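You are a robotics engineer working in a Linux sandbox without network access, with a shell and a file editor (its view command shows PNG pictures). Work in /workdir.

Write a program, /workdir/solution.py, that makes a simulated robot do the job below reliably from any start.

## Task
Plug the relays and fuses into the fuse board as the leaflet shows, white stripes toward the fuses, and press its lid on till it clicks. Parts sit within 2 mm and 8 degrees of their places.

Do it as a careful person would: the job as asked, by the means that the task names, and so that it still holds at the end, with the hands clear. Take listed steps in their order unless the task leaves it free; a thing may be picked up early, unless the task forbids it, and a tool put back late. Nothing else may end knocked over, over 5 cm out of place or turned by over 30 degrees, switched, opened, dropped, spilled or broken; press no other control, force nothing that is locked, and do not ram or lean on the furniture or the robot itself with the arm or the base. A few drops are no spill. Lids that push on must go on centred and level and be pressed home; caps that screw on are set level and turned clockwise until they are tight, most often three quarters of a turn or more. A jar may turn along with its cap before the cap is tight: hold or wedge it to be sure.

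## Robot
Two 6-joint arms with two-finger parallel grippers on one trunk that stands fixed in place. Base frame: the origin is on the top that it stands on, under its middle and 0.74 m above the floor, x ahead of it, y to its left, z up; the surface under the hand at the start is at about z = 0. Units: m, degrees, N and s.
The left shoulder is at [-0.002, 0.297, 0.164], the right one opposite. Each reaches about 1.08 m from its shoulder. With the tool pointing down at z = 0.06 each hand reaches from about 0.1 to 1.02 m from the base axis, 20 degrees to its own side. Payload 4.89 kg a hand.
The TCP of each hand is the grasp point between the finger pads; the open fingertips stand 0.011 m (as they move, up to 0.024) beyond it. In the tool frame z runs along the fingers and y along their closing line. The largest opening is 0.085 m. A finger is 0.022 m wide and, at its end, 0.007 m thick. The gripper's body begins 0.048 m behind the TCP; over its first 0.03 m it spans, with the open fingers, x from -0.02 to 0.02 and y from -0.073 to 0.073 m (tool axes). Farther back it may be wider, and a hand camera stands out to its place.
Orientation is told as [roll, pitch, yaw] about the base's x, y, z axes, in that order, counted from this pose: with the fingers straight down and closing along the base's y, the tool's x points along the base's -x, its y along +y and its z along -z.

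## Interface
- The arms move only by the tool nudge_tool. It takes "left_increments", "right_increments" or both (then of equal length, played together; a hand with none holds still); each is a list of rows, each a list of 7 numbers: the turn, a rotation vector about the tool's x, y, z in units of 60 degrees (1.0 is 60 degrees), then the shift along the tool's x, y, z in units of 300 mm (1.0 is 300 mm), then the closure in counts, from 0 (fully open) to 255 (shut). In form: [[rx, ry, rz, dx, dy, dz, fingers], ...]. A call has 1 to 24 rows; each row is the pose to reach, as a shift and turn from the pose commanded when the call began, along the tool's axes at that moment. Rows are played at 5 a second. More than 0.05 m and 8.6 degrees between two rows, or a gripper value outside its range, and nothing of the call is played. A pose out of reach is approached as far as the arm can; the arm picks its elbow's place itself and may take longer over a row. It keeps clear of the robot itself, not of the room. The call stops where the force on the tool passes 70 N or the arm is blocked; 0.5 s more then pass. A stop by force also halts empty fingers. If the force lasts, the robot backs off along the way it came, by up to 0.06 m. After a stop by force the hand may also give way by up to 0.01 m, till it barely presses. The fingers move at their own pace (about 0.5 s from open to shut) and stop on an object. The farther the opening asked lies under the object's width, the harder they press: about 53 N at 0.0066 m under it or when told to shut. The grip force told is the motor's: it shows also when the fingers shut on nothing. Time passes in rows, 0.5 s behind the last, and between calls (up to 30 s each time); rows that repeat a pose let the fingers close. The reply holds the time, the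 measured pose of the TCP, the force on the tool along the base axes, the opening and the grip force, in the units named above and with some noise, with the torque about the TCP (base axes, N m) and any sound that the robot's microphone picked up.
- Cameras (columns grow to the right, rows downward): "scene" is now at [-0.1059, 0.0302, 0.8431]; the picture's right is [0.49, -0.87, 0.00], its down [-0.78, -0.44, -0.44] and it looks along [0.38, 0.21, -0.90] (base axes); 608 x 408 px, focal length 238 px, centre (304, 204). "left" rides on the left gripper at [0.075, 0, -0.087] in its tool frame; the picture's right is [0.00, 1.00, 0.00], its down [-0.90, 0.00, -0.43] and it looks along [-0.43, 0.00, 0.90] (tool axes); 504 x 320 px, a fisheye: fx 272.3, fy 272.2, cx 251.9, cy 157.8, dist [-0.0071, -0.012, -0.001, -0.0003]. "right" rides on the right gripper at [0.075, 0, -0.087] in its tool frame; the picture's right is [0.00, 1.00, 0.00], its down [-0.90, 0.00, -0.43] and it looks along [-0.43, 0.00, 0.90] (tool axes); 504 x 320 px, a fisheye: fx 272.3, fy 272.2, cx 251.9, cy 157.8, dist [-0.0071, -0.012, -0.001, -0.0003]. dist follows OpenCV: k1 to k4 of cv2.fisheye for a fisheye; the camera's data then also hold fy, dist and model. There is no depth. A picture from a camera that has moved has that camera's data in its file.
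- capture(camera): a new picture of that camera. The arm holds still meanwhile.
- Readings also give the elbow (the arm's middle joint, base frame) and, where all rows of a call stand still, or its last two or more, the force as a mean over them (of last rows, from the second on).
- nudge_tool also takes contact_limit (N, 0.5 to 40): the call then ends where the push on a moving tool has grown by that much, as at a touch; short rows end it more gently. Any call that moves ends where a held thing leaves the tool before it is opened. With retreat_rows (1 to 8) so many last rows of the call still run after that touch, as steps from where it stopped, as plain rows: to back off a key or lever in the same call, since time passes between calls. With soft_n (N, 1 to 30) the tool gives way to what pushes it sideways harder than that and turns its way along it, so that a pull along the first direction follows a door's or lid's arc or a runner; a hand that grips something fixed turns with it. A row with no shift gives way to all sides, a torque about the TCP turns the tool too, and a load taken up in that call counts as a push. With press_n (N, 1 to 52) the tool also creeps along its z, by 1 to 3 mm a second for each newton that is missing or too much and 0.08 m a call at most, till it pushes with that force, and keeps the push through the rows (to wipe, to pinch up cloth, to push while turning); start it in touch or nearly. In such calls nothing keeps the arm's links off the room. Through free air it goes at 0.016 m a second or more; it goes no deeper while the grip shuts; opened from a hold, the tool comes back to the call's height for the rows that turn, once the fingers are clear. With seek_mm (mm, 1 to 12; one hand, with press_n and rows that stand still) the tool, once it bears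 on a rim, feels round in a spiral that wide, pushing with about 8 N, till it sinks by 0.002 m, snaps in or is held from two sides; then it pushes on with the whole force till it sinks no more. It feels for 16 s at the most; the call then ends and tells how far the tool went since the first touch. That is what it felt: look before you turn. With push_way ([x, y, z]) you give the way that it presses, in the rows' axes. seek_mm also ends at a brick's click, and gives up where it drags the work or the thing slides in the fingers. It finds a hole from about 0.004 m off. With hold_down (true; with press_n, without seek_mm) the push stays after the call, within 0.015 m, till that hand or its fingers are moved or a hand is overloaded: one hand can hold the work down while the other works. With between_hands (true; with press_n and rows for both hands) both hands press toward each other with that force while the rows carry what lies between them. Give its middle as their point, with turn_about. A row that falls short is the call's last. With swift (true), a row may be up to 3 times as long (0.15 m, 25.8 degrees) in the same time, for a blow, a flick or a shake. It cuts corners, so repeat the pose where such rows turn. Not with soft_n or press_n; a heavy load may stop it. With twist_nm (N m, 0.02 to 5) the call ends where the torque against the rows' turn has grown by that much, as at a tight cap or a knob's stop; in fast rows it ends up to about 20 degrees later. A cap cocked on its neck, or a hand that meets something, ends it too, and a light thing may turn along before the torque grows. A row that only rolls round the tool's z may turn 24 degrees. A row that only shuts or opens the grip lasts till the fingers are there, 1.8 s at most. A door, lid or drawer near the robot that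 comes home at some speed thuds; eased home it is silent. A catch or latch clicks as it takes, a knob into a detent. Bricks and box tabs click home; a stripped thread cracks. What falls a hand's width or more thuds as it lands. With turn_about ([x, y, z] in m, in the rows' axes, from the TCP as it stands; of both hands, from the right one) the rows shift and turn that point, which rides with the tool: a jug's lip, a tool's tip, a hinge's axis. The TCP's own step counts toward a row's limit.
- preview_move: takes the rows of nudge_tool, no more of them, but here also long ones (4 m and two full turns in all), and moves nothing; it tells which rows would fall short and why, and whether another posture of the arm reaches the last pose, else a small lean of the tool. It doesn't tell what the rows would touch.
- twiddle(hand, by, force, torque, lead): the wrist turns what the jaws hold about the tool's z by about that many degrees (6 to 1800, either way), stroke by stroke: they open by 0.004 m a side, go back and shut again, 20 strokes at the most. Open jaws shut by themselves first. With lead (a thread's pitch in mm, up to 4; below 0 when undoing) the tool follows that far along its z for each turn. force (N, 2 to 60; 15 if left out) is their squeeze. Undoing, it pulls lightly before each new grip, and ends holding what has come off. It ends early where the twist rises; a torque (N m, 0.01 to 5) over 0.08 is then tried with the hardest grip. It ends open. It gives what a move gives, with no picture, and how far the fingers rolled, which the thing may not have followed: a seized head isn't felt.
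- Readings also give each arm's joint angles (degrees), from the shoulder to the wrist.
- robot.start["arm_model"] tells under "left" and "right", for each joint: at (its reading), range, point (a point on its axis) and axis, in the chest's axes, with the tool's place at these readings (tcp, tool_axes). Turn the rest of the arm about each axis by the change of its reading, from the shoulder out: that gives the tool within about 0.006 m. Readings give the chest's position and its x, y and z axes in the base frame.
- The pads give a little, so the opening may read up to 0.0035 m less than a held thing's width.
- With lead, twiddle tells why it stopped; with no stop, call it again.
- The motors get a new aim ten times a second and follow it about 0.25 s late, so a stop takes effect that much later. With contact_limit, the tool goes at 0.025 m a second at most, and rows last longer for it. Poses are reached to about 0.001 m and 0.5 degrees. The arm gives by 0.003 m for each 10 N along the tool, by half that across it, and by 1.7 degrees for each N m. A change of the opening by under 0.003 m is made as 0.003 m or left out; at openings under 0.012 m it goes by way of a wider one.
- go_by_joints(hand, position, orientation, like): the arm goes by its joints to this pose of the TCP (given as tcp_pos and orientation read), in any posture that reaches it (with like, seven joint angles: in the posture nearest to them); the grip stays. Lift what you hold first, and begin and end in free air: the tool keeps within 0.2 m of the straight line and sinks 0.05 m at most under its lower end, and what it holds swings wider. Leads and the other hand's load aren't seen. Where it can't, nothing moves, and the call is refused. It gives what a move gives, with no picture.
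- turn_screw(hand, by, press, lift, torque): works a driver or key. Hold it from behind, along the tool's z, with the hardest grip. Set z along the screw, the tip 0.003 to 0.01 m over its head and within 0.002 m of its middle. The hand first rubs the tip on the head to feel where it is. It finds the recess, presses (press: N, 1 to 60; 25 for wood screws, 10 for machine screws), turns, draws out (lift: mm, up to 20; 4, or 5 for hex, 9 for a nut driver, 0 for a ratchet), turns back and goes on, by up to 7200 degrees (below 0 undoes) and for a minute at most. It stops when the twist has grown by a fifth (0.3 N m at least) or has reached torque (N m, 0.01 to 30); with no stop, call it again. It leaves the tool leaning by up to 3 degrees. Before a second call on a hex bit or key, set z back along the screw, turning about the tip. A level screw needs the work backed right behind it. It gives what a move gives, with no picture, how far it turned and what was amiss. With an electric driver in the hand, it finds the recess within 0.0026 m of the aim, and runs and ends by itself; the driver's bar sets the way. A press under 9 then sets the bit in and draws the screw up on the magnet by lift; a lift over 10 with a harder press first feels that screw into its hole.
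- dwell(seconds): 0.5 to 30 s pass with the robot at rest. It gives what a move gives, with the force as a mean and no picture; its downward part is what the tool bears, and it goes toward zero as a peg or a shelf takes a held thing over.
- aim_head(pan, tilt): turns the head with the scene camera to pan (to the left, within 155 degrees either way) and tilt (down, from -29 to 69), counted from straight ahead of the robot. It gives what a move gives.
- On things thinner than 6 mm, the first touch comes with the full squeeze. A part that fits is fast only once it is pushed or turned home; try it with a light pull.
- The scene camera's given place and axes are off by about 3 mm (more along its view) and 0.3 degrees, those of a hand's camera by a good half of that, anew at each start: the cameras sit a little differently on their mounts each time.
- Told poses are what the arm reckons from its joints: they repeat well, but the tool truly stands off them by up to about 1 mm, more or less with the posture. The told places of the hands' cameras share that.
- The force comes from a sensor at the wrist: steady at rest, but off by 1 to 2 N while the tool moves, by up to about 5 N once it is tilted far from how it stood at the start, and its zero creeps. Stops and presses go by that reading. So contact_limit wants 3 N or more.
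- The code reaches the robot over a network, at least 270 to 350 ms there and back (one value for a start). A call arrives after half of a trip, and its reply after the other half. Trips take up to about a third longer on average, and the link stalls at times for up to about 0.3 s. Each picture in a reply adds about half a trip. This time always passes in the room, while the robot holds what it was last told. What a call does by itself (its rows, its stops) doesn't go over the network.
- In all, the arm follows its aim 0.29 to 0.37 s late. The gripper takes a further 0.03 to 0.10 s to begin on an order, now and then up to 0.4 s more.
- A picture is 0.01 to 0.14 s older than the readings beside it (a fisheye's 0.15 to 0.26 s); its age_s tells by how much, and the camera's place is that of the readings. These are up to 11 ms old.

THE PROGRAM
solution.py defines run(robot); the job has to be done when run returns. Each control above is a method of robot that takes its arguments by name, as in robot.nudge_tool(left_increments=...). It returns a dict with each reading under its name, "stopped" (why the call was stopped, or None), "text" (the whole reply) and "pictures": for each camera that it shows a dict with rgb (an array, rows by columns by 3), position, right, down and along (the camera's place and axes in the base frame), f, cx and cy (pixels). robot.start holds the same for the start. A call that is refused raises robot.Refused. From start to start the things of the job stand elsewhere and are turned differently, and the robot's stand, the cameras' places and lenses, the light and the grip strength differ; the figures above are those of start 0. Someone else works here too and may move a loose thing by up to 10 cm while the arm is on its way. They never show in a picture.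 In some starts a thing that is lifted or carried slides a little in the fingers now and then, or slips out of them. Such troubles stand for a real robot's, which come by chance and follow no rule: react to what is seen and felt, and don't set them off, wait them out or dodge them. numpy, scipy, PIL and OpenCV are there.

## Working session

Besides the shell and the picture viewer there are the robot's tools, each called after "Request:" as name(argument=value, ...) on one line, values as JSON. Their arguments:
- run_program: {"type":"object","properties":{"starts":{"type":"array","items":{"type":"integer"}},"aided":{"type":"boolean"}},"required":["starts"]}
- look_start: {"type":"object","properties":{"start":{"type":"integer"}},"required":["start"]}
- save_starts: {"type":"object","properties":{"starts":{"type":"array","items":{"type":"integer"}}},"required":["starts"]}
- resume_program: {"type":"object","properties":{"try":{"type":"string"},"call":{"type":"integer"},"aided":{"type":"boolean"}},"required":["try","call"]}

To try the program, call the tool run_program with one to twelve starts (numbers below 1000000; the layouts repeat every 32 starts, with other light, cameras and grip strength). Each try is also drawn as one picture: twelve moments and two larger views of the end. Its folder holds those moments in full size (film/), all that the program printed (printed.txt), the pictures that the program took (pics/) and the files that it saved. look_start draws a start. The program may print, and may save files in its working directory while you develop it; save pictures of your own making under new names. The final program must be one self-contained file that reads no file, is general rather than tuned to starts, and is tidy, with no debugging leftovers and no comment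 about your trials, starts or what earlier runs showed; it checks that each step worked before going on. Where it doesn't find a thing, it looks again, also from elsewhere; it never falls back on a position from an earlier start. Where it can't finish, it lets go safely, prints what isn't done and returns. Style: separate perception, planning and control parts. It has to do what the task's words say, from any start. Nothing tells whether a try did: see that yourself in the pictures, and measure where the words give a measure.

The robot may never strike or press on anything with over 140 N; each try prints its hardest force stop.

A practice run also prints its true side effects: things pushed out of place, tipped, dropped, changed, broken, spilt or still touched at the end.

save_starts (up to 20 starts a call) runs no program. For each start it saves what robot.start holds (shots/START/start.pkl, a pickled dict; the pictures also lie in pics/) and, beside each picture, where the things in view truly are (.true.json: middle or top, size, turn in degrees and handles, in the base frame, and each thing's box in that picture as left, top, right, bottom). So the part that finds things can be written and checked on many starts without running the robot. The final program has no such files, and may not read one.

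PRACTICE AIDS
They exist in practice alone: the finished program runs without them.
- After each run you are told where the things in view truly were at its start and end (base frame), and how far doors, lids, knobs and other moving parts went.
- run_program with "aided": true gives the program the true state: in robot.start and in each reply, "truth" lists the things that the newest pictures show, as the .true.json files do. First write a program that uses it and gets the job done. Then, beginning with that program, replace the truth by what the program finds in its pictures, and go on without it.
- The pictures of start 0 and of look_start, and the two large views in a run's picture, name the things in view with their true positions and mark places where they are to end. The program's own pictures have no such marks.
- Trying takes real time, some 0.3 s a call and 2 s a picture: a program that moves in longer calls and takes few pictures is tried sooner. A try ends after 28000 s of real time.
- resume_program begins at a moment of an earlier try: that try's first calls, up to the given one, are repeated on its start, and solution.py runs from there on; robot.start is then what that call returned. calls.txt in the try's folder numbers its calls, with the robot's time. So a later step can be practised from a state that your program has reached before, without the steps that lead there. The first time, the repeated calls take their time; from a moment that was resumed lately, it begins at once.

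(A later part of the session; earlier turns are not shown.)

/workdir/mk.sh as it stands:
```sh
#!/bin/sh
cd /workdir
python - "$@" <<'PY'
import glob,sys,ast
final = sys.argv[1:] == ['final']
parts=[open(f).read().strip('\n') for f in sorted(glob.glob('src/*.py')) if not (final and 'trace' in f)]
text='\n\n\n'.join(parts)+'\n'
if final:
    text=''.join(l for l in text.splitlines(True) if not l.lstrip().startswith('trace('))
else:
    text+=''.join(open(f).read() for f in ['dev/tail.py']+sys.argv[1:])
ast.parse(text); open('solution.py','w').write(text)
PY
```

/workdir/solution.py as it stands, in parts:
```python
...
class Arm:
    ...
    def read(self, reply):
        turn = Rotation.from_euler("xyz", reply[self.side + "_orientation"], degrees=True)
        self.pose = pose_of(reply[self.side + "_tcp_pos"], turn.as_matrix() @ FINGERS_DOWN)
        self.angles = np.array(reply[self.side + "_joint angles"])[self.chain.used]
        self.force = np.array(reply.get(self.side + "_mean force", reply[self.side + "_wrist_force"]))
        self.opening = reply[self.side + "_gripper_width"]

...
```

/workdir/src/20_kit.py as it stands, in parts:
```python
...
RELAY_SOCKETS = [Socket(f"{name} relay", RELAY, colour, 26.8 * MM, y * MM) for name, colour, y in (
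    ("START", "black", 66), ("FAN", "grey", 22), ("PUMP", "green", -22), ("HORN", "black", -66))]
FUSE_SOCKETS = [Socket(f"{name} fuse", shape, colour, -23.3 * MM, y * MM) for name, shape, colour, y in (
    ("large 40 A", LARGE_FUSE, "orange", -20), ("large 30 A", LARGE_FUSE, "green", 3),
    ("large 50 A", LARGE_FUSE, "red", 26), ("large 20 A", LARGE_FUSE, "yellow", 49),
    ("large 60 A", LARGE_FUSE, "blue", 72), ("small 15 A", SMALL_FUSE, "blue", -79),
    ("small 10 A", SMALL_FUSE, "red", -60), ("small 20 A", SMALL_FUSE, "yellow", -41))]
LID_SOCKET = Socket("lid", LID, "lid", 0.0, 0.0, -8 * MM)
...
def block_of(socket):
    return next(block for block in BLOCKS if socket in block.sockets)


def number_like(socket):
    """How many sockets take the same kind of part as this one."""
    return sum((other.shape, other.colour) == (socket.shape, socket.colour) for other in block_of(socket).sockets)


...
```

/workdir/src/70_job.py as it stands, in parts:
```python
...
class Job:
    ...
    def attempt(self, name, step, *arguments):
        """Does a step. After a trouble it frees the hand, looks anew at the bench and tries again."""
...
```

```bash
cd /workdir && cat src/70_job.py
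```

```text
# ----------------------------------------------------------------------------
# Control: getting about, looking, taking and setting down
# ----------------------------------------------------------------------------

ROOMY, SNUG = 0.012, 0.008  # how much wider than a part the fingers are opened
BRUSH = 1.5 * MM  # how far they may reach into a neighbour's box where a fallen part leaves no other way


class Hands:
    """The two arms, of which one works while the other stays parked."""

    def __init__(self, robot, world):
        self.world = world
        self.arms = {side: Arm(robot, side) for side in ("left", "right")}
        self.bases = [shifted(*arm.base) for arm in self.arms.values()]
        self.arm = None

    def route(self, goal, opening, then=(), but=None):
        """A clear path for the working arm to the goal, from which it also reaches `then`; or None."""
        arm = self.arm
        paths = routes(arm.chain, arm.aim, goal, hand_points(opening, arm.load), self.world.obstacles(but))
        return next((path for path in paths if arm.reaches(path + list(then))), None)

    def travel(self, goal):
        """Takes the working arm to the goal; by way of its home, where there is no other way."""
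        arm = self.arm
        path = self.route(goal, arm.opening, but=arm.load)
        if path is None and goal is not arm.home:
            self.travel(arm.home)
            path = self.route(goal, arm.opening, but=arm.load)
        if path is None:
            raise Trouble("there is no clear way for the arm")
        arm.follow(path)

    def park(self):
        if self.arm is not None:
            self.travel(self.arm.home)
            self.arm.swing(FOLDED, PARKED)
            self.arm = None

    def use(self, side):
        if self.arm is not self.arms[side]:
            self.park()
            self.arm = self.arms[side]
            self.arm.swing(FOLDED, READY)

    def look_from(self, poses):
        """A picture from the first of these poses that the arm can get to, or None."""
        for pose in poses:
            path = self.route(pose, self.arm.opening)
            if path is not None:
                with contextlib.suppress(FellShort):
                    self.arm.follow(path)
                    return self.arm.look()
        return None

    def look_around(self, point, stations):
        """Pictures of a point from stations, each a turn from the arm's inward yaw and a distance.

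        Out of a corner with no direct way home, the arm then goes back as it came.
        """
        arm, views, trail = self.arm, [], []
        arm.set_opening(WIDE_OPEN)
        for turn, distance in stations:
            trail.append(arm.aim)
            views.append(self.look_from(views_of(point, arm.inward + turn + np.array([0, 20, -20]), distance)))
        while trail and self.route(arm.home, arm.opening) is None:
            self.travel(trail.pop())
        if not any(views):
            raise OutOfReach("the arm can't get to where it would look from")
        return [view for view in views if view is not None]

    def sight(self, part, rise=0.0):
        """The part's exact pose, if it shows where it should be or up to `rise` above; else None."""
        views = self.look_around(carry(part.pose, part.shape.height * UP), [(-25, 0.08), (25, 0.07)])
        return measure([view.behind(self.world.screens(but=part)) for view in views], part, MM, rise)

    def look_down(self):
        """A picture of the whole bench, from high above it."""
        arm = self.arm
        arm.set_opening(WIDE_OPEN)
        self.travel(pose_of((0.34, arm.base[1] / 4, 0.68), FINGERS_DOWN) @ turned(z=90) @ inverse(arm.mount))
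        return arm.look()

    def has_room(self, part, hold, play=SNUG, shunned=(), leeway=0.0):
        """Whether the arm can be at this hold on the part, with the fingers this much wider than it."""
        chain, hand = self.arm.chain, hand_points(part.width_in(hold) + play)
        obstacles = [*self.world.obstacles(but=part), *shunned]
        return is_clear(chain, chain.solve(part.pose @ hold), hand, obstacles, -leeway)

    def approach(self, part, hold, play=SNUG):
        """A path to just above this hold on the part, or None."""
        return self.route(above(part) @ hold, part.width_in(hold) + play, [part.pose @ hold])

    def take(self, part, hold, play, path):
        """Goes along the path, looks where the part is exactly, and closes the fingers on it."""
        arm, width = self.arm, part.width_in(hold)
        trace("hold", part.colour, tilt_of(part.pose @ hold @ pose_of(axes=FINGERS_DOWN)), yaw_of(part.pose @ hold @ pose_of(axes=FINGERS_DOWN)))
        arm.set_opening(width + play)
        arm.follow(path)
        pose = measure([arm.look().behind(self.world.screens(but=part))], part, 4 * MM)
        if pose is None:
            raise Trouble("it is no longer where it was")
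        part.pose = pose
        if gap_between(arm.aim, above(part) @ hold)[0] > 0.002:
            arm.slide(above(part) @ hold)
        if part.stands:
            arm.settle(pose @ hold, contact_limit=6)
        else:
            arm.alight(pose @ hold)
        miss = step_between(inverse(hold), inverse(arm.pose) @ pose)
        arm.set_opening(0)
        if abs(arm.opening - width) > 0.002:
            raise Trouble("the fingers did not close on it")
        centred = miss * np.r_[1 - np.abs(hold[:3, 1]), np.abs(hold[:3, 1])]
        arm.load, arm.origin = replace(part, pose=inverse(hold) @ stepped(centred)), pose
        self.world.loose = [other for other in self.world.loose if other is not part]

    def grip(self, part, seat):
        """Grips a standing part in a way that also lets the arm set it down on the seat."""
        for play, hold in itertools.product((ROOMY, SNUG), holds_on(part, self.arm.base)):
            roomy = self.has_room(replace(part, pose=seat), hold) and self.has_room(part, hold, play)
            path = roomy and self.approach(part, hold, play)
            if path:
                return self.take(part, hold, play, path)
        raise OutOfReach("the arm can't get a grip on it")

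    def transfer(self, part, attitude, places, useful=lambda end: True, leeway=0.0):
        """A way to take a fallen part to one of the places, in this attitude: hold, path to it and end; or None."""
        fits = partial(self.has_room, shunned=robot_boxes(self.arm.base) + self.world.unread())
        ends = [replace(part, pose=place @ attitude) for place in places]
        holds = (hold for hold in holds_between(part, attitude) if fits(part, hold, leeway=leeway))
        ways = ((hold, end) for hold in itertools.islice(holds, 20)
                for end in itertools.islice((end for end in ends if fits(hovering(end), hold) and useful(end)), 2))
        for hold, end in itertools.islice(ways, 12):
            path = self.approach(part, hold)
            if path and self.approach(hovering(end), hold):
                return hold, path, end
        return None

    def right(self, part, pockets):
        """Sets a fallen part upright: in one of the pockets, or with none on a free place. Gives it as it then is.

        Where one move won't do that, it is laid on its side at a place from which one will.
        """
        places, shape = self.world.free_places(self.bases), part.shape
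        seats = [pocket @ turned(z=half) for pocket in pockets for half in (0, 180)]
        goal = (turned(), seats) if seats else (resting(shape, turned()), places)
        leads_on = cache(lambda end: self.transfer(end, *goal))
        aims = [goal] + [(resting(shape, side), places, leads_on) for side in SIDES]
        for leeway, aim in itertools.product((0.0, BRUSH), aims):
            way = self.transfer(part, *aim, leeway=leeway)
            if way is not None:
                hold, path, end = way
                trace("transfer", end.pose[:3, 3] * 1e3, end.pose[2, :3], tilt_of(end.pose @ hold @ pose_of(axes=FINGERS_DOWN)))
                self.take(part, hold, SNUG, path)
                return self.set_down(end.pose)
        raise OutOfReach("the arm can't get a grip on it where it fell")

    def bring_over(self, seat, clearance):
        """Carries the load to above the seat and looks whether it slid. Gives the tool's pose for seating it."""
        arm = self.arm
        arm.rise(arm.load.shape.pins + 0.008, pace=0.005)
        self.travel(shifted(z=clearance) @ seat @ inverse(arm.load.pose))
        if not arm.holds():
            raise Trouble("it slipped out of the fingers")
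        pose = arm.pose @ arm.load.pose
        arm.load.pose = inverse(arm.pose) @ shifted(z=-slide_of(arm.look(), replace(arm.load, pose=pose))) @ pose
        return seat @ inverse(arm.load.pose)

    def enter(self, goal, depth, force):
        """Sets the load into a socket of this depth. Only where it is in does it give way to a push."""
        arm = self.arm
        rim = goal[2, 3] + depth
        arm.settle(shifted(z=depth + 0.002) @ goal, pace=0.008)
        arm.push(rim, 12)
        touch = arm.height

        def entered():
            return arm.clicked or touch - arm.height > 0.9 * MM or rim - arm.height > 3.8 * MM

        if not entered():
            arm.push(touch, 22)
        if not entered():
            arm.seek(force)
        if not entered():
            raise Trouble("it does not find its way in")

    def press_home(self, goal):
        arm = self.arm
        for force in (18, 28, 38, 48, 56):
            was_clicked = arm.clicked
            if was_clicked and arm.height - goal[2, 3] < 0.6 * MM:
                break
            arm.push(goal[2, 3], force)
            if was_clicked or arm.force[2] > 50:
                break
        arm.ease()
        if not arm.clicked and not (arm.height - goal[2, 3] < MM and arm.stands_pull()):
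            raise Trouble("it does not click home")

    def let_go(self, pose):
        """Opens the fingers and draws them off the load, which stays at this pose. Gives it as a part."""
        arm = self.arm
        part, arm.load = replace(arm.load, pose=pose), None
        arm.set_opening(arm.opening + SNUG)
        arm.rise(0.03, pace=0.01)
        return part

    def plug(self, socket):
        """Pushes the load home in the socket, lets go of it and checks that it sits there. Gives it as a part."""
        arm, seat = self.arm, self.arm.board @ socket.place
        arm.clicked, goal = False, seat @ inverse(arm.load.pose)
        if gap_between(arm.pose, goal)[0] > socket.depth - MM:
            goal = self.bring_over(seat, socket.depth + (0.035 if socket.shape == LID else 0.012))
            self.enter(goal, socket.depth, 45 if socket.shape in (RELAY, LID) else 31)
        self.press_home(goal)
        part = self.let_go(seat)
        if measure([arm.look().behind(self.world.screens())], part, MM) is None and self.sight(part) is None:
            raise Trouble("it does not show in its place")
        return part

    def slot_in(self, goal, across):
        """Lowers the load's pins into a block. Sliding would drag that along, so a miss is lifted and tried aside."""
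        arm, pins = self.arm, self.arm.load.shape.pins
        for aside in (0, 1.3, -1.3, 2.6, -2.6):
            arm.settle(shifted(*aside * MM * across + (pins + 0.002) * UP) @ goal, pace=0.008)
            arm.push(goal[2, 3] + pins, 12)
            if goal[2, 3] + pins - arm.height > 3 * MM:
                arm.push(goal[2, 3], 2)
                return arm.ease()
            arm.ease()
        raise Trouble("it does not find its way in")

    def set_down(self, seat):
        """Sets the load down in a pocket or on a level top. Gives it as a part."""
        arm, pins = self.arm, self.arm.load.shape.pins
        arm.clicked, goal = False, self.bring_over(seat, pins + 0.012)
        if pins and any(box.distance(carry(seat, -pins / 2 * UP)) < 0 for box in self.world.obstacles()):
            self.slot_in(goal, seat[:3, 1])
        else:
            arm.alight(goal)
        return self.let_go(seat)

    def clear(self):
        """After a trouble: puts back what is still held, and draws the fingers off whatever they were at.

        What has once failed to go back is lowered onto whatever is under it.
        """
        arm = self.arm
        if arm is None:
            return
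        arm.aim = arm.pose
        if arm.load is not None and arm.holds():
            origin, arm.origin = arm.origin, None
            if origin is not None:
                self.set_down(origin)
            else:
                arm.lower()
        arm.load = None
        if arm.height < 0.12:
            arm.set_opening(arm.opening + 0.006)
            with contextlib.suppress(FellShort):
                arm.rise(0.04, pace=0.01)


# ----------------------------------------------------------------------------
# The job
# ----------------------------------------------------------------------------

HEAD_AIMS = ((0, 69), (20, 62), (-20, 62))
LOOK_TURNS = (0, 0, 60, -60, 0, 30, -30)  # one for each attempt at a step


class Job:
    """The steps of the job, and how to go on after a trouble."""

    def __init__(self, robot):
        self.robot = robot
        self.world = World()
        self.hands = Hands(robot, self.world)
        self.scene_error = np.eye(4)
        self.pockets, self.strays = {}, {}
        self.muddled, self.retries = False, 0

    def overview(self, source):
        """A view of the whole bench: from the head at an aim, or from high up with the camera of one side's hand."""
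        if source in self.hands.arms:
            self.hands.use(source)
            return self.hands.look_down()
        self.hands.park()
        self.robot.aim_head(pan=source[0], tilt=source[1])
        view = View(self.robot.capture(camera="scene")["pictures"]["scene"])
        view.pose = inverse(self.scene_error) @ view.pose
        return view

    def survey(self):
        """Finds the large things, from one place after the other. Each further attempt begins elsewhere."""
        sources, found, poses = HEAD_AIMS + tuple(self.hands.arms), {}, self.world.poses
        for source in sources[self.retries:] + sources[:self.retries]:
            found = find_things(self.overview(source), self.hands.bases, poses.get(BOARD), source in HEAD_AIMS) | found
            poses.update(found)
            if all(thing in found for thing in (BOARD, LID, *BLOCKS)) and LEAFLET in poses:
                break
        self.world.loose = []

    def measure_board(self):
        """Finds the board's slots with the working arm's camera, and how far off the scene camera is."""
        arm, poses = self.hands.arm, self.world.poses
        board = self.world.pose_of(BOARD)
        views = self.hands.look_around(carry(board, BOARD.height * UP),
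                                       [(-2 * arm.inward, 0.08), (-arm.inward, 0.08), (0, 0.1), (0, 0.05)])
        top, correction, support = calibrate([view.behind(self.world.screens()) for view in views], board)
        if support < 0.75:
            del poses[BOARD]
            raise Trouble("the board's slots don't show where they should")
        arm.board, arm.mount = top, arm.mount @ correction
        error = shifted(*board[:2, 3] - top[:2, 3])
        self.scene_error = error @ self.scene_error
        poses.update({thing: inverse(error) @ pose for thing, pose in poses.items()})
        poses[BOARD] = top @ shifted(z=-BOARD.height)

    def with_either_arm(self, pose, step):
        """Does a step at this pose with the arm that reaches across to it, or else with the other."""
        sides = ("right", "left") if pose[1, 3] > 0 else ("left", "right")
        for side in sides:
            self.hands.use(side)
            if self.hands.arm.board is None:
                self.measure_board()
            try:
                return step()
            except OutOfReach:
                if side == sides[-1]:
                    raise

    def look_at(self, thing, height, model):
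        """Measures a block or the lid with a hand camera, and gives the pictures."""
        pose, turn = self.world.pose_of(thing), LOOK_TURNS[self.retries]
        views = self.with_either_arm(pose, lambda: self.hands.look_around(
            carry(self.world.poses[thing], height * UP), [(turn - 25, 0.12), (turn + 25, 0.1)]))
        fit = fit_outline(views, model, self.world.poses[thing])
        trace("locate", fit.pose[:2, 3] * 1e3, yaw_of(fit.pose), fit.support)
        if fit.support < 0.5:
            raise Trouble("it is no longer where it was")
        self.world.poses[thing] = fit.pose
        return views

    def find_in_block(self, socket):
        """A part for this socket from those that stand in its block; None if one of its kind is astray."""
        world, block = self.world, block_of(socket)
        if not any(part.suits(socket) for part in world.loose):
            views = self.look_at(block, block.shape.height, outline_model(block.shape))
            world.loose = [part for part in read_pockets(views, block, world.poses[block]) if part is not None]
            trace("parts", [(p.colour, round(p.shape.length * 1e3), round(yaw_of(p.pose))) for p in world.loose])
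        if self.retries:
            world.loose = [part for part in world.loose if not part.suits(socket) or self.hands.sight(part) is not None]
        if sum(part.suits(socket) for part in world.loose + world.seated) < number_like(socket):
            return None
        part = next(part for part in world.loose if part.suits(socket))
        self.pockets[socket] = inverse(world.poses[block]) @ part.pose
        return part

    def emptied_pockets(self):
        """The pockets out of which fuses have gone, the nearest to the middle of the bench first."""
        gone = [socket for socket in FUSE_SOCKETS
                if socket in self.pockets and not any(part.suits(socket) for part in self.world.loose)]
        return sorted((self.world.poses[FUSE_BLOCK] @ self.pockets[socket] for socket in gone),
                      key=lambda pocket: abs(pocket[1, 3]))

    def seek_stray(self, socket, last_seen):
        """Seeks the socket's part along the way from where it was last seen to the board, and measures it."""
        def look(points, turns, distance):
            stations = [(LOOK_TURNS[self.retries] / 2 + turn, distance) for turn in turns]
            return [view.behind(self.world.solids())
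                    for point in points for view in self.hands.look_around(point, stations)]

        shape, colour, board, boxes = socket.shape, socket.colour, self.world.pose_of(BOARD), self.world.obstacles()
        wide = look(np.linspace(last_seen[:3, 3], board[:3, 3], 3), (-35, 35), 0.16)
        for rough in sight_bodies(wide, shape, colour, board, boxes, self.hands.bases):
            trace("patch", rough.score and carry(rough.pose, shape.middle) * 1e3, rough.score)
            if rough.score > 1.1:
                point = carry(rough.pose, shape.middle)
                close = look([point], (-75, -25, 25, 75), 0.08)
                fine = fit_body(close, shape, colour, point, 0.0, boxes)
                trace("stray", fine.score)
                if rough.score + fine.score > 2.6 - 0.06 * self.retries:
                    return fit_stray(close, Part(shape, colour, fine.pose), boxes)
        raise Trouble("it is nowhere to be seen")

    def recover(self, socket):
        """Finds a part that has fallen and gets it to stand: a relay on its pins, a fuse in an emptied pocket."""
        block, pockets = self.world.pose_of(block_of(socket)), [] if socket.shape.keyed else self.emptied_pockets()
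        if not self.retries or not (socket.shape.keyed or pockets):
            raise Trouble("it is not in its block")
        last_seen = self.strays.get(socket, block)
        part = self.with_either_arm(last_seen, lambda: self.seek_stray(socket, last_seen))
        for _ in range(4):
            trace("lies", part.middle * 1e3, part.pose[2, :3])
            self.strays[socket] = part.pose
            if part.stands:
                return part
            part = self.with_either_arm(block, lambda: self.hands.right(part, pockets))
        raise Trouble("it does not come to stand")

    def find_fallen_lid(self):
        """Seeks the lid along its way to the board."""
        pose = self.world.pose_of(LID)
        way = [pose, *straight(pose, self.world.pose_of(BOARD), 6)]
        stations = [(-share * self.hands.arm.inward, 0.16) for share in (0, 0.5, 1, 1.5)]
        fit = fit_fallen_lid(self.hands.look_around(carry(way[3], LID.height * UP), stations), way)
        trace("fallen lid", carry(fit.pose, 0.032 * UP), yaw_of(fit.pose), tilt_of(fit.pose), fit.support)
        if fit.support < 0.45:
            raise Trouble("it is nowhere to be seen")
        self.world.poses[LID] = fit.pose

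    def find_lid(self):
        try:
            self.look_at(LID, LID.height, lid_model)
        except Trouble:
            if not self.retries:
                raise
            self.with_either_arm(self.world.pose_of(LID), self.find_fallen_lid)
        return Part(LID, LID_SOCKET.colour, self.world.poses[LID])

    def find_in_socket(self, socket):
        """The part that a broken-off attempt has left standing in this socket, or None."""
        def step():
            seat = self.hands.arm.board @ socket.place
            return self.hands.sight(Part(socket.shape, socket.colour, seat), socket.depth)

        pose = self.with_either_arm(self.world.pose_of(BOARD), step) if self.retries else None
        return None if pose is None else Part(socket.shape, socket.colour, pose)

    def fill(self, socket):
        """Finds the socket's part, takes it there and pushes it home."""
        def grip():
            seat = self.hands.arm.board @ socket.place
            if not part.shape.keyed and part.pose[:3, 0] @ seat[:3, 0] < 0:
                part.pose = part.pose @ turned(z=180)
            self.hands.grip(part, seat)

        part = self.find_in_socket(socket)
        if part is None:
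            part = self.find_lid() if socket.shape == LID else self.find_in_block(socket) or self.recover(socket)
        self.with_either_arm(part.pose, grip)
        self.world.seat(self.hands.plug(socket))

    def attempt(self, name, step, *arguments):
        """Does a step. After a trouble it frees the hand, looks anew at the bench and tries again."""
        trace("step", name)
        for retries in range(len(LOOK_TURNS)):
            self.retries = retries
            try:
                if self.muddled:
                    self.hands.clear()
                    self.survey()
                    self.muddled = False
                step(*arguments)
                return True
            except (Trouble, self.robot.Refused) as trouble:
                trace("TROUBLE", trouble)
                self.muddled, reason = True, trouble
        print(f"Not done: {name} ({reason}).")
        return False

    def begin(self):
        for arm in self.hands.arms.values():
            arm.stow()

    def run(self):
        if not self.attempt("the job", self.begin):
            return
        filled = []
        for sockets in (RELAY_SOCKETS, FUSE_SOCKETS, [LID_SOCKET]):
            if LID_SOCKET in sockets and not all(filled):
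                print("Not done: the lid (parts are missing under it).")
                break
            self.attempt("looking over the bench", self.survey)
            filled += [self.attempt(f"the {socket.name}", self.fill, socket) for socket in sockets]
        self.attempt("parking the arm", self.hands.park)


def run(robot):
    Job(robot).run()
```

```bash
cd /workdir && cat dev/e2e.py; cat dev/e2erep.sh; cat dev/tail.py
```

```text
# ---- injected drops (development only)
_RNG = np.random.default_rng()
_CUR = {}
_RELAYS, _FUSES = __CHANCE__
def inject_drop(self, goal, share):
    arm = self.arm
    path = self.route(goal, arm.opening, but=arm.load)
    k = min(int(share * (len(path) - 2)), 19)
    path = path[:k + 3]
    rows = arm.rows(path + path[-1:] * 2)
    arm.closure = float(255 * (1 - (arm.opening + 0.012) / WIDE_OPEN))
    for row in rows[arm.side + '_increments'][k:]: row[6] = arm.closure
    arm.read(arm.robot.nudge_tool(**rows)); arm.aim = path[-1]
    trace('INJECT drop', arm.load.colour, arm.load.shape.length, share, k, path[k][:3, 3])
_travel = Hands.travel
def travel(self, goal):
    if self.arm.load is None or not _CUR.get('drop'):
        return _travel(self, goal)
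    _CUR['drop'] = False
    inject_drop(self, goal, _RNG.uniform(0.15, 0.95))
    raise Trouble('injected')
Hands.travel = travel
_fill = Job.fill
_DROPS = [RELAY_SOCKETS[i] for i in _RNG.choice(4, _RELAYS, replace=False)] + [FUSE_SOCKETS[i] for i in _RNG.choice(8, _FUSES, replace=False)]
def fill(self, socket):
    if len(_LOG) > 900:
        raise SystemError('enough')
    if not self.retries:
        _CUR['drop'] = socket in _DROPS
    _fill(self, socket)
    trace('SEATED', socket.name, self.retries)
Job.fill = fill
#!/bin/sh
cd /workdir/runs
for d in $1*; do echo "== $d"; grep -E "INJECT|TROUBLE|SEATED.* [1-9]$|lies|transfer|REPLY|Traceback|Error|^real" $d/trace.txt | grep -v -E "TROUBLE injected|REPLY .* None" | cut -c1-${2:-150}; done


# ---- development harness
import pickle, time, traceback
np.set_printoptions(precision=2, suppress=True, linewidth=200)
_LOG = []
_OUT = []
def trace(*what):
    _OUT.append('[%d] ' % len(_LOG) + ' '.join('%.3f' % w if isinstance(w, (float, np.floating)) and abs(w) > 0.1 else '%.4f' % w if isinstance(w, (float, np.floating)) else str(w) for w in what))
class _Recorder:
    def __init__(self, robot):
        self.robot, self.start, self.Refused = robot, robot.start, robot.Refused
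    def __getattr__(self, name):
        def call(**kw):
            began = time.time()
            try:
                reply = getattr(self.robot, name)(**kw)
            except self.Refused as e:
                _LOG.append((name, kw, str(e))); trace('REFUSED', name, str(e)[:200]); raise
            kept = dict(reply, real=time.time() - began, clock=began)
            if kept.get('pictures'):
                kept['pictures'] = {c: dict(p, rgb=cv2.imencode('.png', p['rgb'])[1]) for c, p in kept['pictures'].items()}
            _LOG.append((name, kw, kept))
            tail = reply['text'].split('head pan')[-1].split('\n')[1:] if 'head pan' in reply['text'] else []
            tail = [l for l in tail if not l.startswith('stops so far')]
            if reply['stopped'] or (tail and tail != ['heard: snap']): trace('REPLY', name, reply['stopped'], tail)
            return reply
        return call
_run = run
def run(robot):
    began = time.time()
    try:
        _run(_Recorder(robot))
    except Exception:
        _OUT.append(traceback.format_exc()); print(traceback.format_exc()[-300:])
    finally:
        pickle.dump((robot.start, _LOG), open('log.pkl', 'wb'))
        open('trace.txt', 'w').write('\n'.join(_OUT) + '\nreal %.0f s\n' % (time.time() - began))
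```

```bash
cd /workdir && sed -e 's/__CHANCE__/1, 0/' -e 's/_RNG.uniform(0.15, 0.95)/_RNG.uniform(0.75, 0.98)/' -e 's/_RNG.choice(4, _RELAYS, replace=False)/_RNG.choice([0, 3], _RELAYS, replace=False)/' dev/e2e.py > tmp/e2e_now.py && ./mk.sh tmp/e2e_now.py && grep -n "_DROPS =\|_RNG.uniform" solution.py && cp -r src src_v4g
```

```text
2015:    inject_drop(self, goal, _RNG.uniform(0.75, 0.98))
2019:_DROPS = [RELAY_SOCKETS[i] for i in _RNG.choice([0, 3], _RELAYS, replace=False)] + [FUSE_SOCKETS[i] for i in _RNG.choice(8, _FUSES, replace=False)]
```

Request:
run_program(starts=[174,175,176,177], aided=true)

```text
start 174: the program ran to its end; ended at 787 s after 432 calls; force stops 0; side effects: none; picture: runs/044_start174/film.png
truly, at the start (base frame, m): large yellow fuse middle [0.112, -0.192, 0.022], turned -123.0 degrees; large red fuse middle [0.082, -0.128, 0.022], turned -123.0 degrees; large green fuse middle [0.071, -0.256, 0.022], turned -123.0 degrees; large orange fuse middle [0.061, -0.16, 0.022], turned -123.0 degrees; small yellow fuse middle [0.091, -0.224, 0.021], turned -123.0 degrees; small blue fuse middle [0.132, -0.16, 0.021], turned -123.0 degrees; black relay middle [0.062, 0.211, 0.026], turned -87.0 degrees; grey relay middle [0.119, 0.274, 0.026], turned -87.0 degrees; green relay middle [0.059, 0.27, 0.026], turned -87.0 degrees; black relay middle [0.122, 0.214, 0.026], turned -87.0 degrees; clear lid middle [0.263, 0.232, 0.032], turned -83.0 degrees; fuse board leaflet middle [0.481, 0.005, 0.133], turned -82.0 degrees
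truly, at the end (base frame, m): large blue fuse middle [0.157, 0.072, 0.044], turned -90.0 degrees; large yellow fuse middle [0.157, 0.049, 0.045], turned -90.0 degrees; large red fuse middle [0.157, 0.026, 0.044], turned -90.0 degrees; large green fuse middle [0.157, 0.003, 0.045], turned -90.0 degrees; large orange fuse middle [0.157, -0.02, 0.044], turned -90.0 degrees; small yellow fuse middle [0.157, -0.041, 0.043], turned -90.0 degrees; small red fuse middle [0.157, -0.06, 0.043], turned -90.0 degrees; small blue fuse middle [0.157, -0.079, 0.043], turned -90.0 degrees; black relay middle [0.207, 0.066, 0.048], turned -90.0 degrees; grey relay middle [0.207, 0.022, 0.048], turned -90.0 degrees; green relay middle [0.207, -0.022, 0.048], turned -90.0 degrees; black relay middle [0.207, -0.066, 0.048], turned -90.0 degrees; clear lid middle [0.18, 0.0, 0.064], turned -90.0 degrees

start 175: the program ran to its end; ended at 783 s after 450 calls; force stops 0; side effects: none; picture: runs/044_start175/film.png
truly, at the start (base frame, m): large blue fuse middle [0.09, -0.257, 0.022], turned -100.0 degrees; large yellow fuse middle [0.156, -0.231, 0.022], turned -100.0 degrees; large red fuse middle [0.103, -0.183, 0.022], turned -100.0 degrees; large green fuse middle [0.142, -0.305, 0.022], turned -100.0 degrees; large orange fuse middle [0.097, -0.22, 0.022], turned -100.0 degrees; small yellow fuse middle [0.149, -0.268, 0.021], turned -100.0 degrees; small red fuse middle [0.083, -0.295, 0.021], turned -100.0 degrees; small blue fuse middle [0.163, -0.193, 0.021], turned -100.0 degrees; black relay middle [0.04, 0.128, 0.026], turned -84.0 degrees; grey relay middle [0.093, 0.194, 0.026], turned -84.0 degrees; green relay middle [0.033, 0.188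, 0.026], turned -84.0 degrees; black relay middle [0.099, 0.134, 0.026], turned -84.0 degrees; clear lid middle [0.313, 0.267, 0.032], turned -107.0 degrees; fuse board leaflet middle [0.398, -0.088, 0.133], turned -104.0 degrees
truly, at the end (base frame, m): large blue fuse middle [0.157, 0.072, 0.044], turned -90.0 degrees; large yellow fuse middle [0.157, 0.049, 0.044], turned -90.0 degrees; large red fuse middle [0.157, 0.026, 0.044], turned -90.0 degrees; large green fuse middle [0.157, 0.003, 0.044], turned -90.0 degrees; large orange fuse middle [0.157, -0.02, 0.045], turned -90.0 degrees; small yellow fuse middle [0.157, -0.041, 0.043], turned -90.0 degrees; small red fuse middle [0.157, -0.06, 0.043], turned -90.0 degrees; small blue fuse middle [0.157, -0.079, 0.043], turned -90.0 degrees; black relay middle [0.207, 0.066, 0.048], turned -90.0 degrees; grey relay middle [0.207, 0.022, 0.048], turned -90.0 degrees; green relay middle [0.207, -0.022, 0.048], turned -90.0 degrees; black relay middle [0.207, -0.066, 0.048], turned -90.0 degrees; clear lid middle [0.18, 0.0, 0.064], turned -90.0 degrees

start 176: the program ran to its end; ended at 786 s after 444 calls; force stops 0; side effects: none; picture: runs/044_start176/film.png
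truly, at the start (base frame, m): large blue fuse middle [0.054, -0.215, 0.022], turned -74.0 degrees; large yellow fuse middle [0.102, -0.162, 0.022], turned -74.0 degrees; large red fuse middle [0.034, -0.142, 0.022], turned -74.0 degrees; large green fuse middle [0.122, -0.236, 0.022], turned -74.0 degrees; large orange fuse middle [0.044, -0.179, 0.022], turned -74.0 degrees; small yellow fuse middle [0.112, -0.199, 0.021], turned -74.0 degrees; small blue fuse middle [0.091, -0.126, 0.021], turned -74.0 degrees; black relay middle [0.014, 0.174, 0.026], turned -103.0 degrees; grey relay middle [0.086, 0.219, 0.026], turned -103.0 degrees; green relay middle [0.027, 0.232, 0.026], turned -103.0 degrees; black relay middle [0.072, 0.161, 0.026], turned -103.0 degrees; clear lid middle [0.211, 0.245, 0.032], turned -96.0 degrees; fuse board leaflet middle [0.47, 0.132, 0.133], turned -93.0 degrees
truly, at the end (base frame, m): large blue fuse middle [0.157, 0.072, 0.045], turned -90.0 degrees; large yellow fuse middle [0.157, 0.049, 0.045], turned -90.0 degrees; large red fuse middle [0.157, 0.026, 0.044], turned -90.0 degrees; large green fuse middle [0.157, 0.003, 0.045], turned -90.0 degrees; large orange fuse middle [0.157, -0.02, 0.045], turned -90.0 degrees; small yellow fuse middle [0.157, -0.041, 0.043], turned -90.0 degrees; small red fuse middle [0.157, -0.06, 0.043], turned -90.0 degrees; small blue fuse middle [0.157, -0.079, 0.043], turned -90.0 degrees; black relay middle [0.207, 0.066, 0.048], turned -90.0 degrees; grey relay middle [0.207, 0.022, 0.048], turned -90.0 degrees; green relay middle [0.207, -0.022, 0.048], turned -90.0 degrees; black relay middle [0.207, -0.066, 0.048], turned -90.0 degrees; clear lid middle [0.18, 0.0, 0.064], turned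 -90.0 degrees

start 177: the program ran to its end; ended at 2099 s after 958 calls; force stops 0; side effects: none; picture: runs/044_start177/film.png
truly, at the start (base frame, m): large blue fuse middle [0.054, -0.21, 0.022], turned -57.0 degrees; large yellow fuse middle [0.084, -0.146, 0.022], turned -57.0 degrees; large red fuse middle [0.013, -0.147, 0.022], turned -57.0 degrees; large green fuse middle [0.125, -0.21, 0.022], turned -57.0 degrees; large orange fuse middle [0.033, -0.178, 0.022], turned -57.0 degrees; small yellow fuse middle [0.104, -0.178, 0.021], turned -57.0 degrees; black relay middle [0.047, 0.127, 0.026], turned -105.0 degrees; grey relay middle [0.121, 0.169, 0.026], turned -105.0 degrees; green relay middle [0.063, 0.185, 0.026], turned -105.0 degrees; black relay middle [0.105, 0.111, 0.026], turned -105.0 degrees; clear lid middle [0.249, 0.204, 0.032], turned -84.0 degrees; fuse board leaflet middle [0.476, -0.071, 0.133], turned -87.0 degrees
truly, at the end (base frame, m): large blue fuse middle [0.054, -0.21, 0.022], turned -57.0 degrees; large yellow fuse middle [0.084, -0.146, 0.022], turned -57.0 degrees; large red fuse middle [0.013, -0.147, 0.022], turned -57.0 degrees; large green fuse middle [0.125, -0.21, 0.022], turned -57.0 degrees; large orange fuse middle [0.033, -0.178, 0.022], turned -57.0 degrees; small yellow fuse middle [0.104, -0.178, 0.021], turned -57.0 degrees; small red fuse middle [0.075, -0.242, 0.021], turned -57.0 degrees; small blue fuse middle [0.063, -0.114, 0.021], turned -57.0 degrees; black relay middle [0.169, 0.186, 0.014], turned -36.0 degrees; grey relay middle [0.207, -0.028, 0.048], turned -90.0 degrees; green relay middle [0.207, -0.072, 0.048], turned -90.0 degrees; black relay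 middle [0.105, 0.111, 0.026], turned -105.0 degrees; clear lid middle [0.25, 0.204, 0.032], turned -84.0 degrees
Not done: the START relay (the arm can't get a grip on it where it fell).
Not done: the HORN relay (the arm can't get a grip on it where it fell).
t.name}", self.fill, socket) for socket in sockets]
               ~~~~~~~~~~~~^^^^^^^^^^^^^^^^^^^^^^^^^^^^^^^^^^^^^^^^^
  File "solution.py", line 1930, in attempt
    step(*arguments)
    ~~~~^^^^^^^^^^^^
  File "solution.py", line 2022, in fill
    raise SystemError('enough')
SystemError: enough
```

```bash
cd /workdir && sh dev/e2erep.sh 044 130 | head -80
```

```text
== 044_start174
[37] INJECT drop black 0.0280 0.893 6 [0.19 0.09 0.13]
[101] lies [161.01 207.92  14.  ] [-0. -1. -0.]
[105] transfer [ 270. -293.   14.] [ 0. -1.  0.] 0.0000
[121] lies [ 270. -280.   14.] [ 0. -1.  0.]
[123] transfer [ 270. -280.   11.] [0. 0. 1.] 45.000
[139] lies [ 270. -280.   24.] [0. 0. 1.]
[176] SEATED START relay 1
real 1033 s
== 044_start175
[37] INJECT drop black 0.0280 0.910 6 [0.18 0.08 0.13]
[101] lies [145.76 171.75  14.  ] [-1. -0.  0.]
[125] transfer [296.28 193.54  56.  ] [ 0. -1.  0.] 45.000
[142] lies [296.28 206.54  56.  ] [ 0. -1.  0.]
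[144] transfer [296.28 206.54  53.  ] [0. 0. 1.] 60.000
[160] lies [296.28 206.54  66.  ] [0. 0. 1.]
[179] SEATED START relay 1
real 1039 s
== 044_start176
[37] INJECT drop black 0.0280 0.854 5 [0.15 0.11 0.13]
[116] lies [128.32 166.79  14.  ] [-0. -1. -0.]
[120] transfer [ 340. -293.   14.] [ 0. -1.  0.] 0.0000
[139] lies [ 340. -280.   14.] [ 0. -1.  0.]
[141] transfer [ 340. -280.   11.] [0. 0. 1.] 45.000
[158] lies [ 340. -280.   24.] [0. 0. 1.]
[185] SEATED START relay 1
real 1059 s
== 044_start177
[37] INJECT drop black 0.0280 0.877 6 [0.19 0.04 0.13]
[118] lies [172.1  190.48  14.  ] [-1.  0. -0.]
[123] TROUBLE the arm can't get a grip on it where it fell
[188] lies [172.08 190.36  14.  ] [-1. -0.  0.]
[193] TROUBLE the arm can't get a grip on it where it fell
[255] lies [171.94 190.4   14.  ] [ 0. -1.  0.]
[259] TROUBLE the arm can't get a grip on it where it fell
[329] lies [172.15 190.37  14.  ] [-1. -0.  0.]
[334] TROUBLE the arm can't get a grip on it where it fell
[399] lies [172.04 190.4   14.  ] [-1. -0.  0.]
[404] TROUBLE the arm can't get a grip on it where it fell
[469] lies [172.12 190.43  14.  ] [ 0. -1.  0.]
[474] TROUBLE the arm can't get a grip on it where it fell
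[527] TROUBLE it is not in its block
[595] lies [172.14 190.42  14.  ] [-1.  0. -0.]
[600] TROUBLE the arm can't get a grip on it where it fell
[665] lies [172.08 190.39  14.  ] [-1.  0. -0.]
[670] TROUBLE the arm can't get a grip on it where it fell
[732] lies [172.13 190.42  14.  ] [-0.  1.  0.]
[736] TROUBLE the arm can't get a grip on it where it fell
[806] lies [172.12 190.47  14.  ] [-1.  0. -0.]
[811] TROUBLE the arm can't get a grip on it where it fell
[876] lies [172.03 190.33  14.  ] [-1.  0. -0.]
[881] TROUBLE the arm can't get a grip on it where it fell
[946] lies [172.13 190.36  14.  ] [0. 1. 0.]
[951] TROUBLE the arm can't get a grip on it where it fell
Traceback (most recent call last):
SystemError: enough
real 2821 s
```

View /workdir/runs/044_start177/film.png

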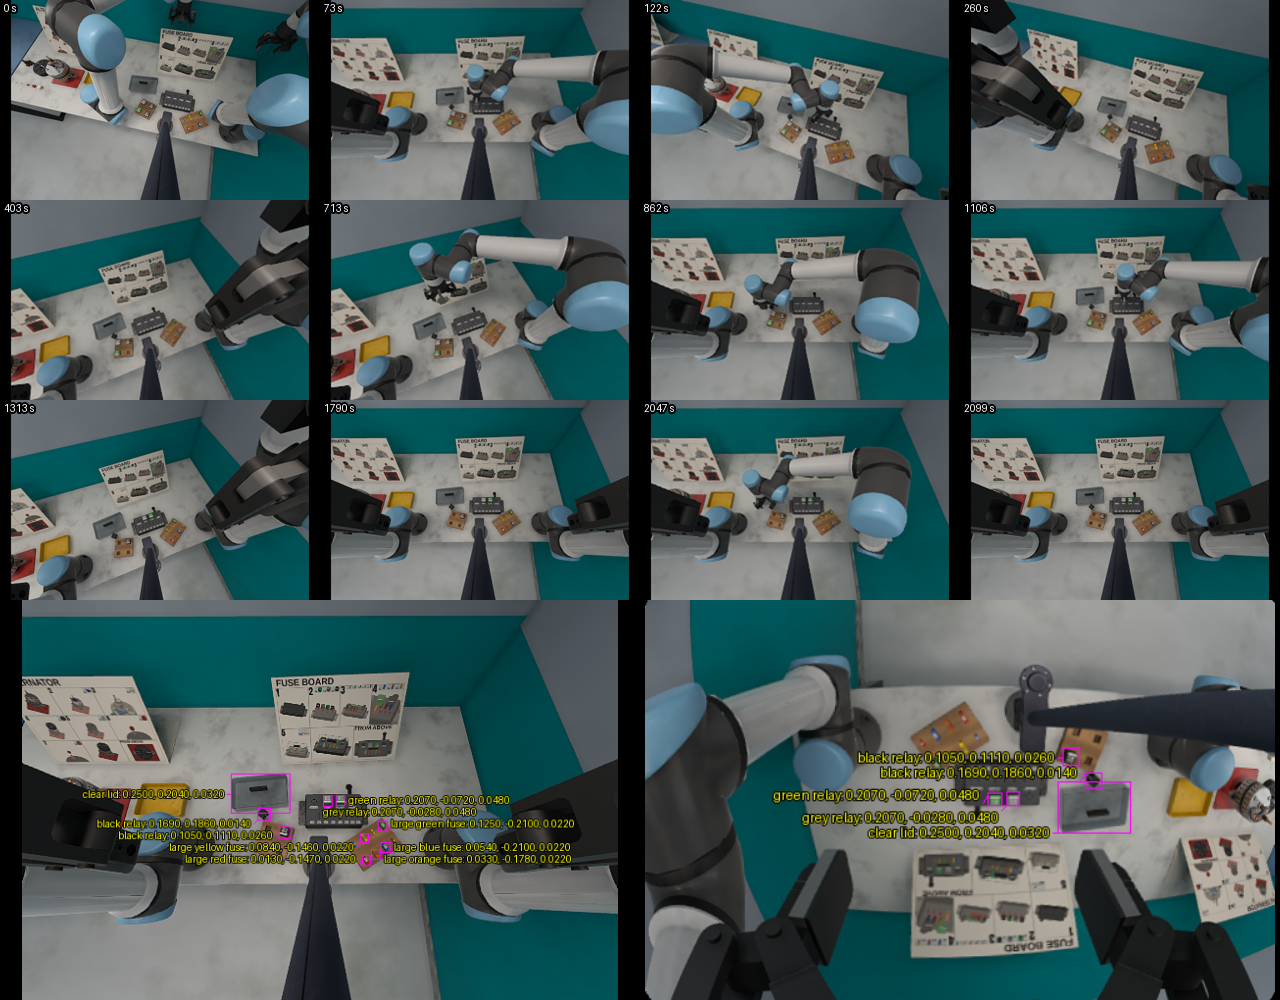

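```bash
cd /workdir && python - <<'PY'
import re
def sub(path, old, new):
    text = open(path).read(); assert text.count(old) == 1, (path, old, text.count(old)); open(path, 'w').write(text.replace(old, new))
sub('src/20_kit.py', '''def number_like(socket):
    """How many sockets take the same kind of part as this one."""
    return sum((other.shape, other.colour) == (socket.shape, socket.colour) for other in block_of(socket).sockets)
''', '''def number_like(socket, but):
    """How many sockets, but for these, take the same kind of part as this one."""
    return sum((other.shape, other.colour) == (socket.shape, socket.colour)
               for other in block_of(socket).sockets if other not in but)
''')
sub('src/70_job.py', '''        self.pockets, self.strays = {}, {}
''', '''        self.pockets, self.strays, self.given_up = {}, {}, []
''')
sub('src/70_job.py', '''< number_like(socket):''', '''< number_like(socket, self.given_up):''')
sub('src/70_job.py', '''        filled = []
        for sockets in (RELAY_SOCKETS, FUSE_SOCKETS, [LID_SOCKET]):
            if LID_SOCKET in sockets and not all(filled):
''', '''        for sockets in (RELAY_SOCKETS, FUSE_SOCKETS, [LID_SOCKET]):
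            if LID_SOCKET in sockets and self.given_up:
''')
sub('src/70_job.py', '''            filled += [self.attempt(f"the {socket.name}", self.fill, socket) for socket in sockets]
''', '''            for socket in sockets:
                if not self.attempt(f"the {socket.name}", self.fill, socket):
                    self.given_up.append(socket)
''')
PY
./mk.sh final && cp solution.py final_v4.py && rm -rf src_v4g && cp -r src src_v4g
wc -l solution.py; echo "long lines:"; awk 'length>120{print FILENAME": "FNR}' solution.py
echo "suspicious words:"; grep -n -i -E "trace|truth|open\(|pickle|debug|yaw_of|tilt_of|aided|start [0-9]|trial|earlier run" solution.py
python -m pyflakes solution.py 2>&1 | head
python - <<'PY'
import ast, re, builtins, collections
src = open('/workdir/solution.py').read(); tree = ast.parse(src)
used = collections.Counter()
for n in ast.walk(tree):
    if isinstance(n, ast.Name) and isinstance(n.ctx, ast.Load): used[n.id] += 1
    if isinstance(n, ast.Attribute) and isinstance(n.ctx, ast.Load): used[n.attr] += 1
defined = set()
for n in ast.walk(tree):
    if isinstance(n, (ast.FunctionDef, ast.ClassDef)): defined.add(n.name)
    if isinstance(n, ast.Name) and isinstance(n.ctx, ast.Store): defined.add(n.id)
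    if isinstance(n, ast.arg): defined.add(n.arg)
    if isinstance(n, ast.alias): defined.add(n.asname or n.name)
    if isinstance(n, ast.ExceptHandler) and n.name: defined.add(n.name)
print('unused:', sorted(d for d in defined if not used[d] and not d.startswith('_')))
names = {n.id for n in ast.walk(tree) if isinstance(n, ast.Name) and isinstance(n.ctx, ast.Load)}
print('undefined:', sorted(n for n in names if n not in defined and not hasattr(builtins, n)))
for f in ast.walk(tree):
    if isinstance(f, ast.FunctionDef):
        st = {n.id for n in ast.walk(f) if isinstance(n, ast.Name) and isinstance(n.ctx, ast.Store)}
        ld = {n.id for n in ast.walk(f) if isinstance(n, ast.Name) and isinstance(n.ctx, ast.Load)}
        if st - ld - {'_'}: print('unused local', f.name, st - ld - {'_'})
print('blank runs >2:', len(re.findall(r'\n{4,}', src)))
PY
python -c "import solution; print('imports ok')"; grep -n "#" solution.py | grep -v "# ---" 
```

```text
1924 solution.py
long lines:
suspicious words:
python3.13: No module named pyflakes
unused: ['hue', 'saturation']
undefined: []
blank runs >2: 0
imports ok
37:# Geometry: a pose is a 4 x 4 matrix, lengths are in metres, angles in degrees
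150:# The kit: sizes, colours and the leaflet's plan
187:LID_ROOF = 42 * MM  # the height of its flat top
191:BOARD_FITTINGS = [Box(np.eye(4), *np.array(corners) * MM) for corners in (  # ledge, cable, flange and bolts
194:STRIPE = (-9.5 * MM, 0.0, 5.4 * MM, 23.5 * MM)  # on a relay's top: x, y, length, width
331:# Perception: pictures, and fitting the edges of a model to them
553:# Perception: colours, and where the large things stand in a view of the whole bench
684:# Perception: edge models of the things, and measuring them with a hand camera
887:# Perception: a relay or fuse that has fallen
1022:# Planning: the arm's kinematics, clearances, routes and grips
1299:# Control: one arm
1303:GIVE = 0.37 * MM  # of the arm, for each newton along the tool
1451:# Control: getting about, looking, taking and setting down
1454:ROOMY, SNUG = 0.012, 0.008  # how much wider than a part the fingers are opened
1455:BRUSH = 1.5 * MM  # how far they may reach into a neighbour's box where a fallen part leaves no other way
1715:# The job
1719:LOOK_TURNS = (0, 0, 60, -60, 0, 30, -30)  # one for each attempt at a step
```

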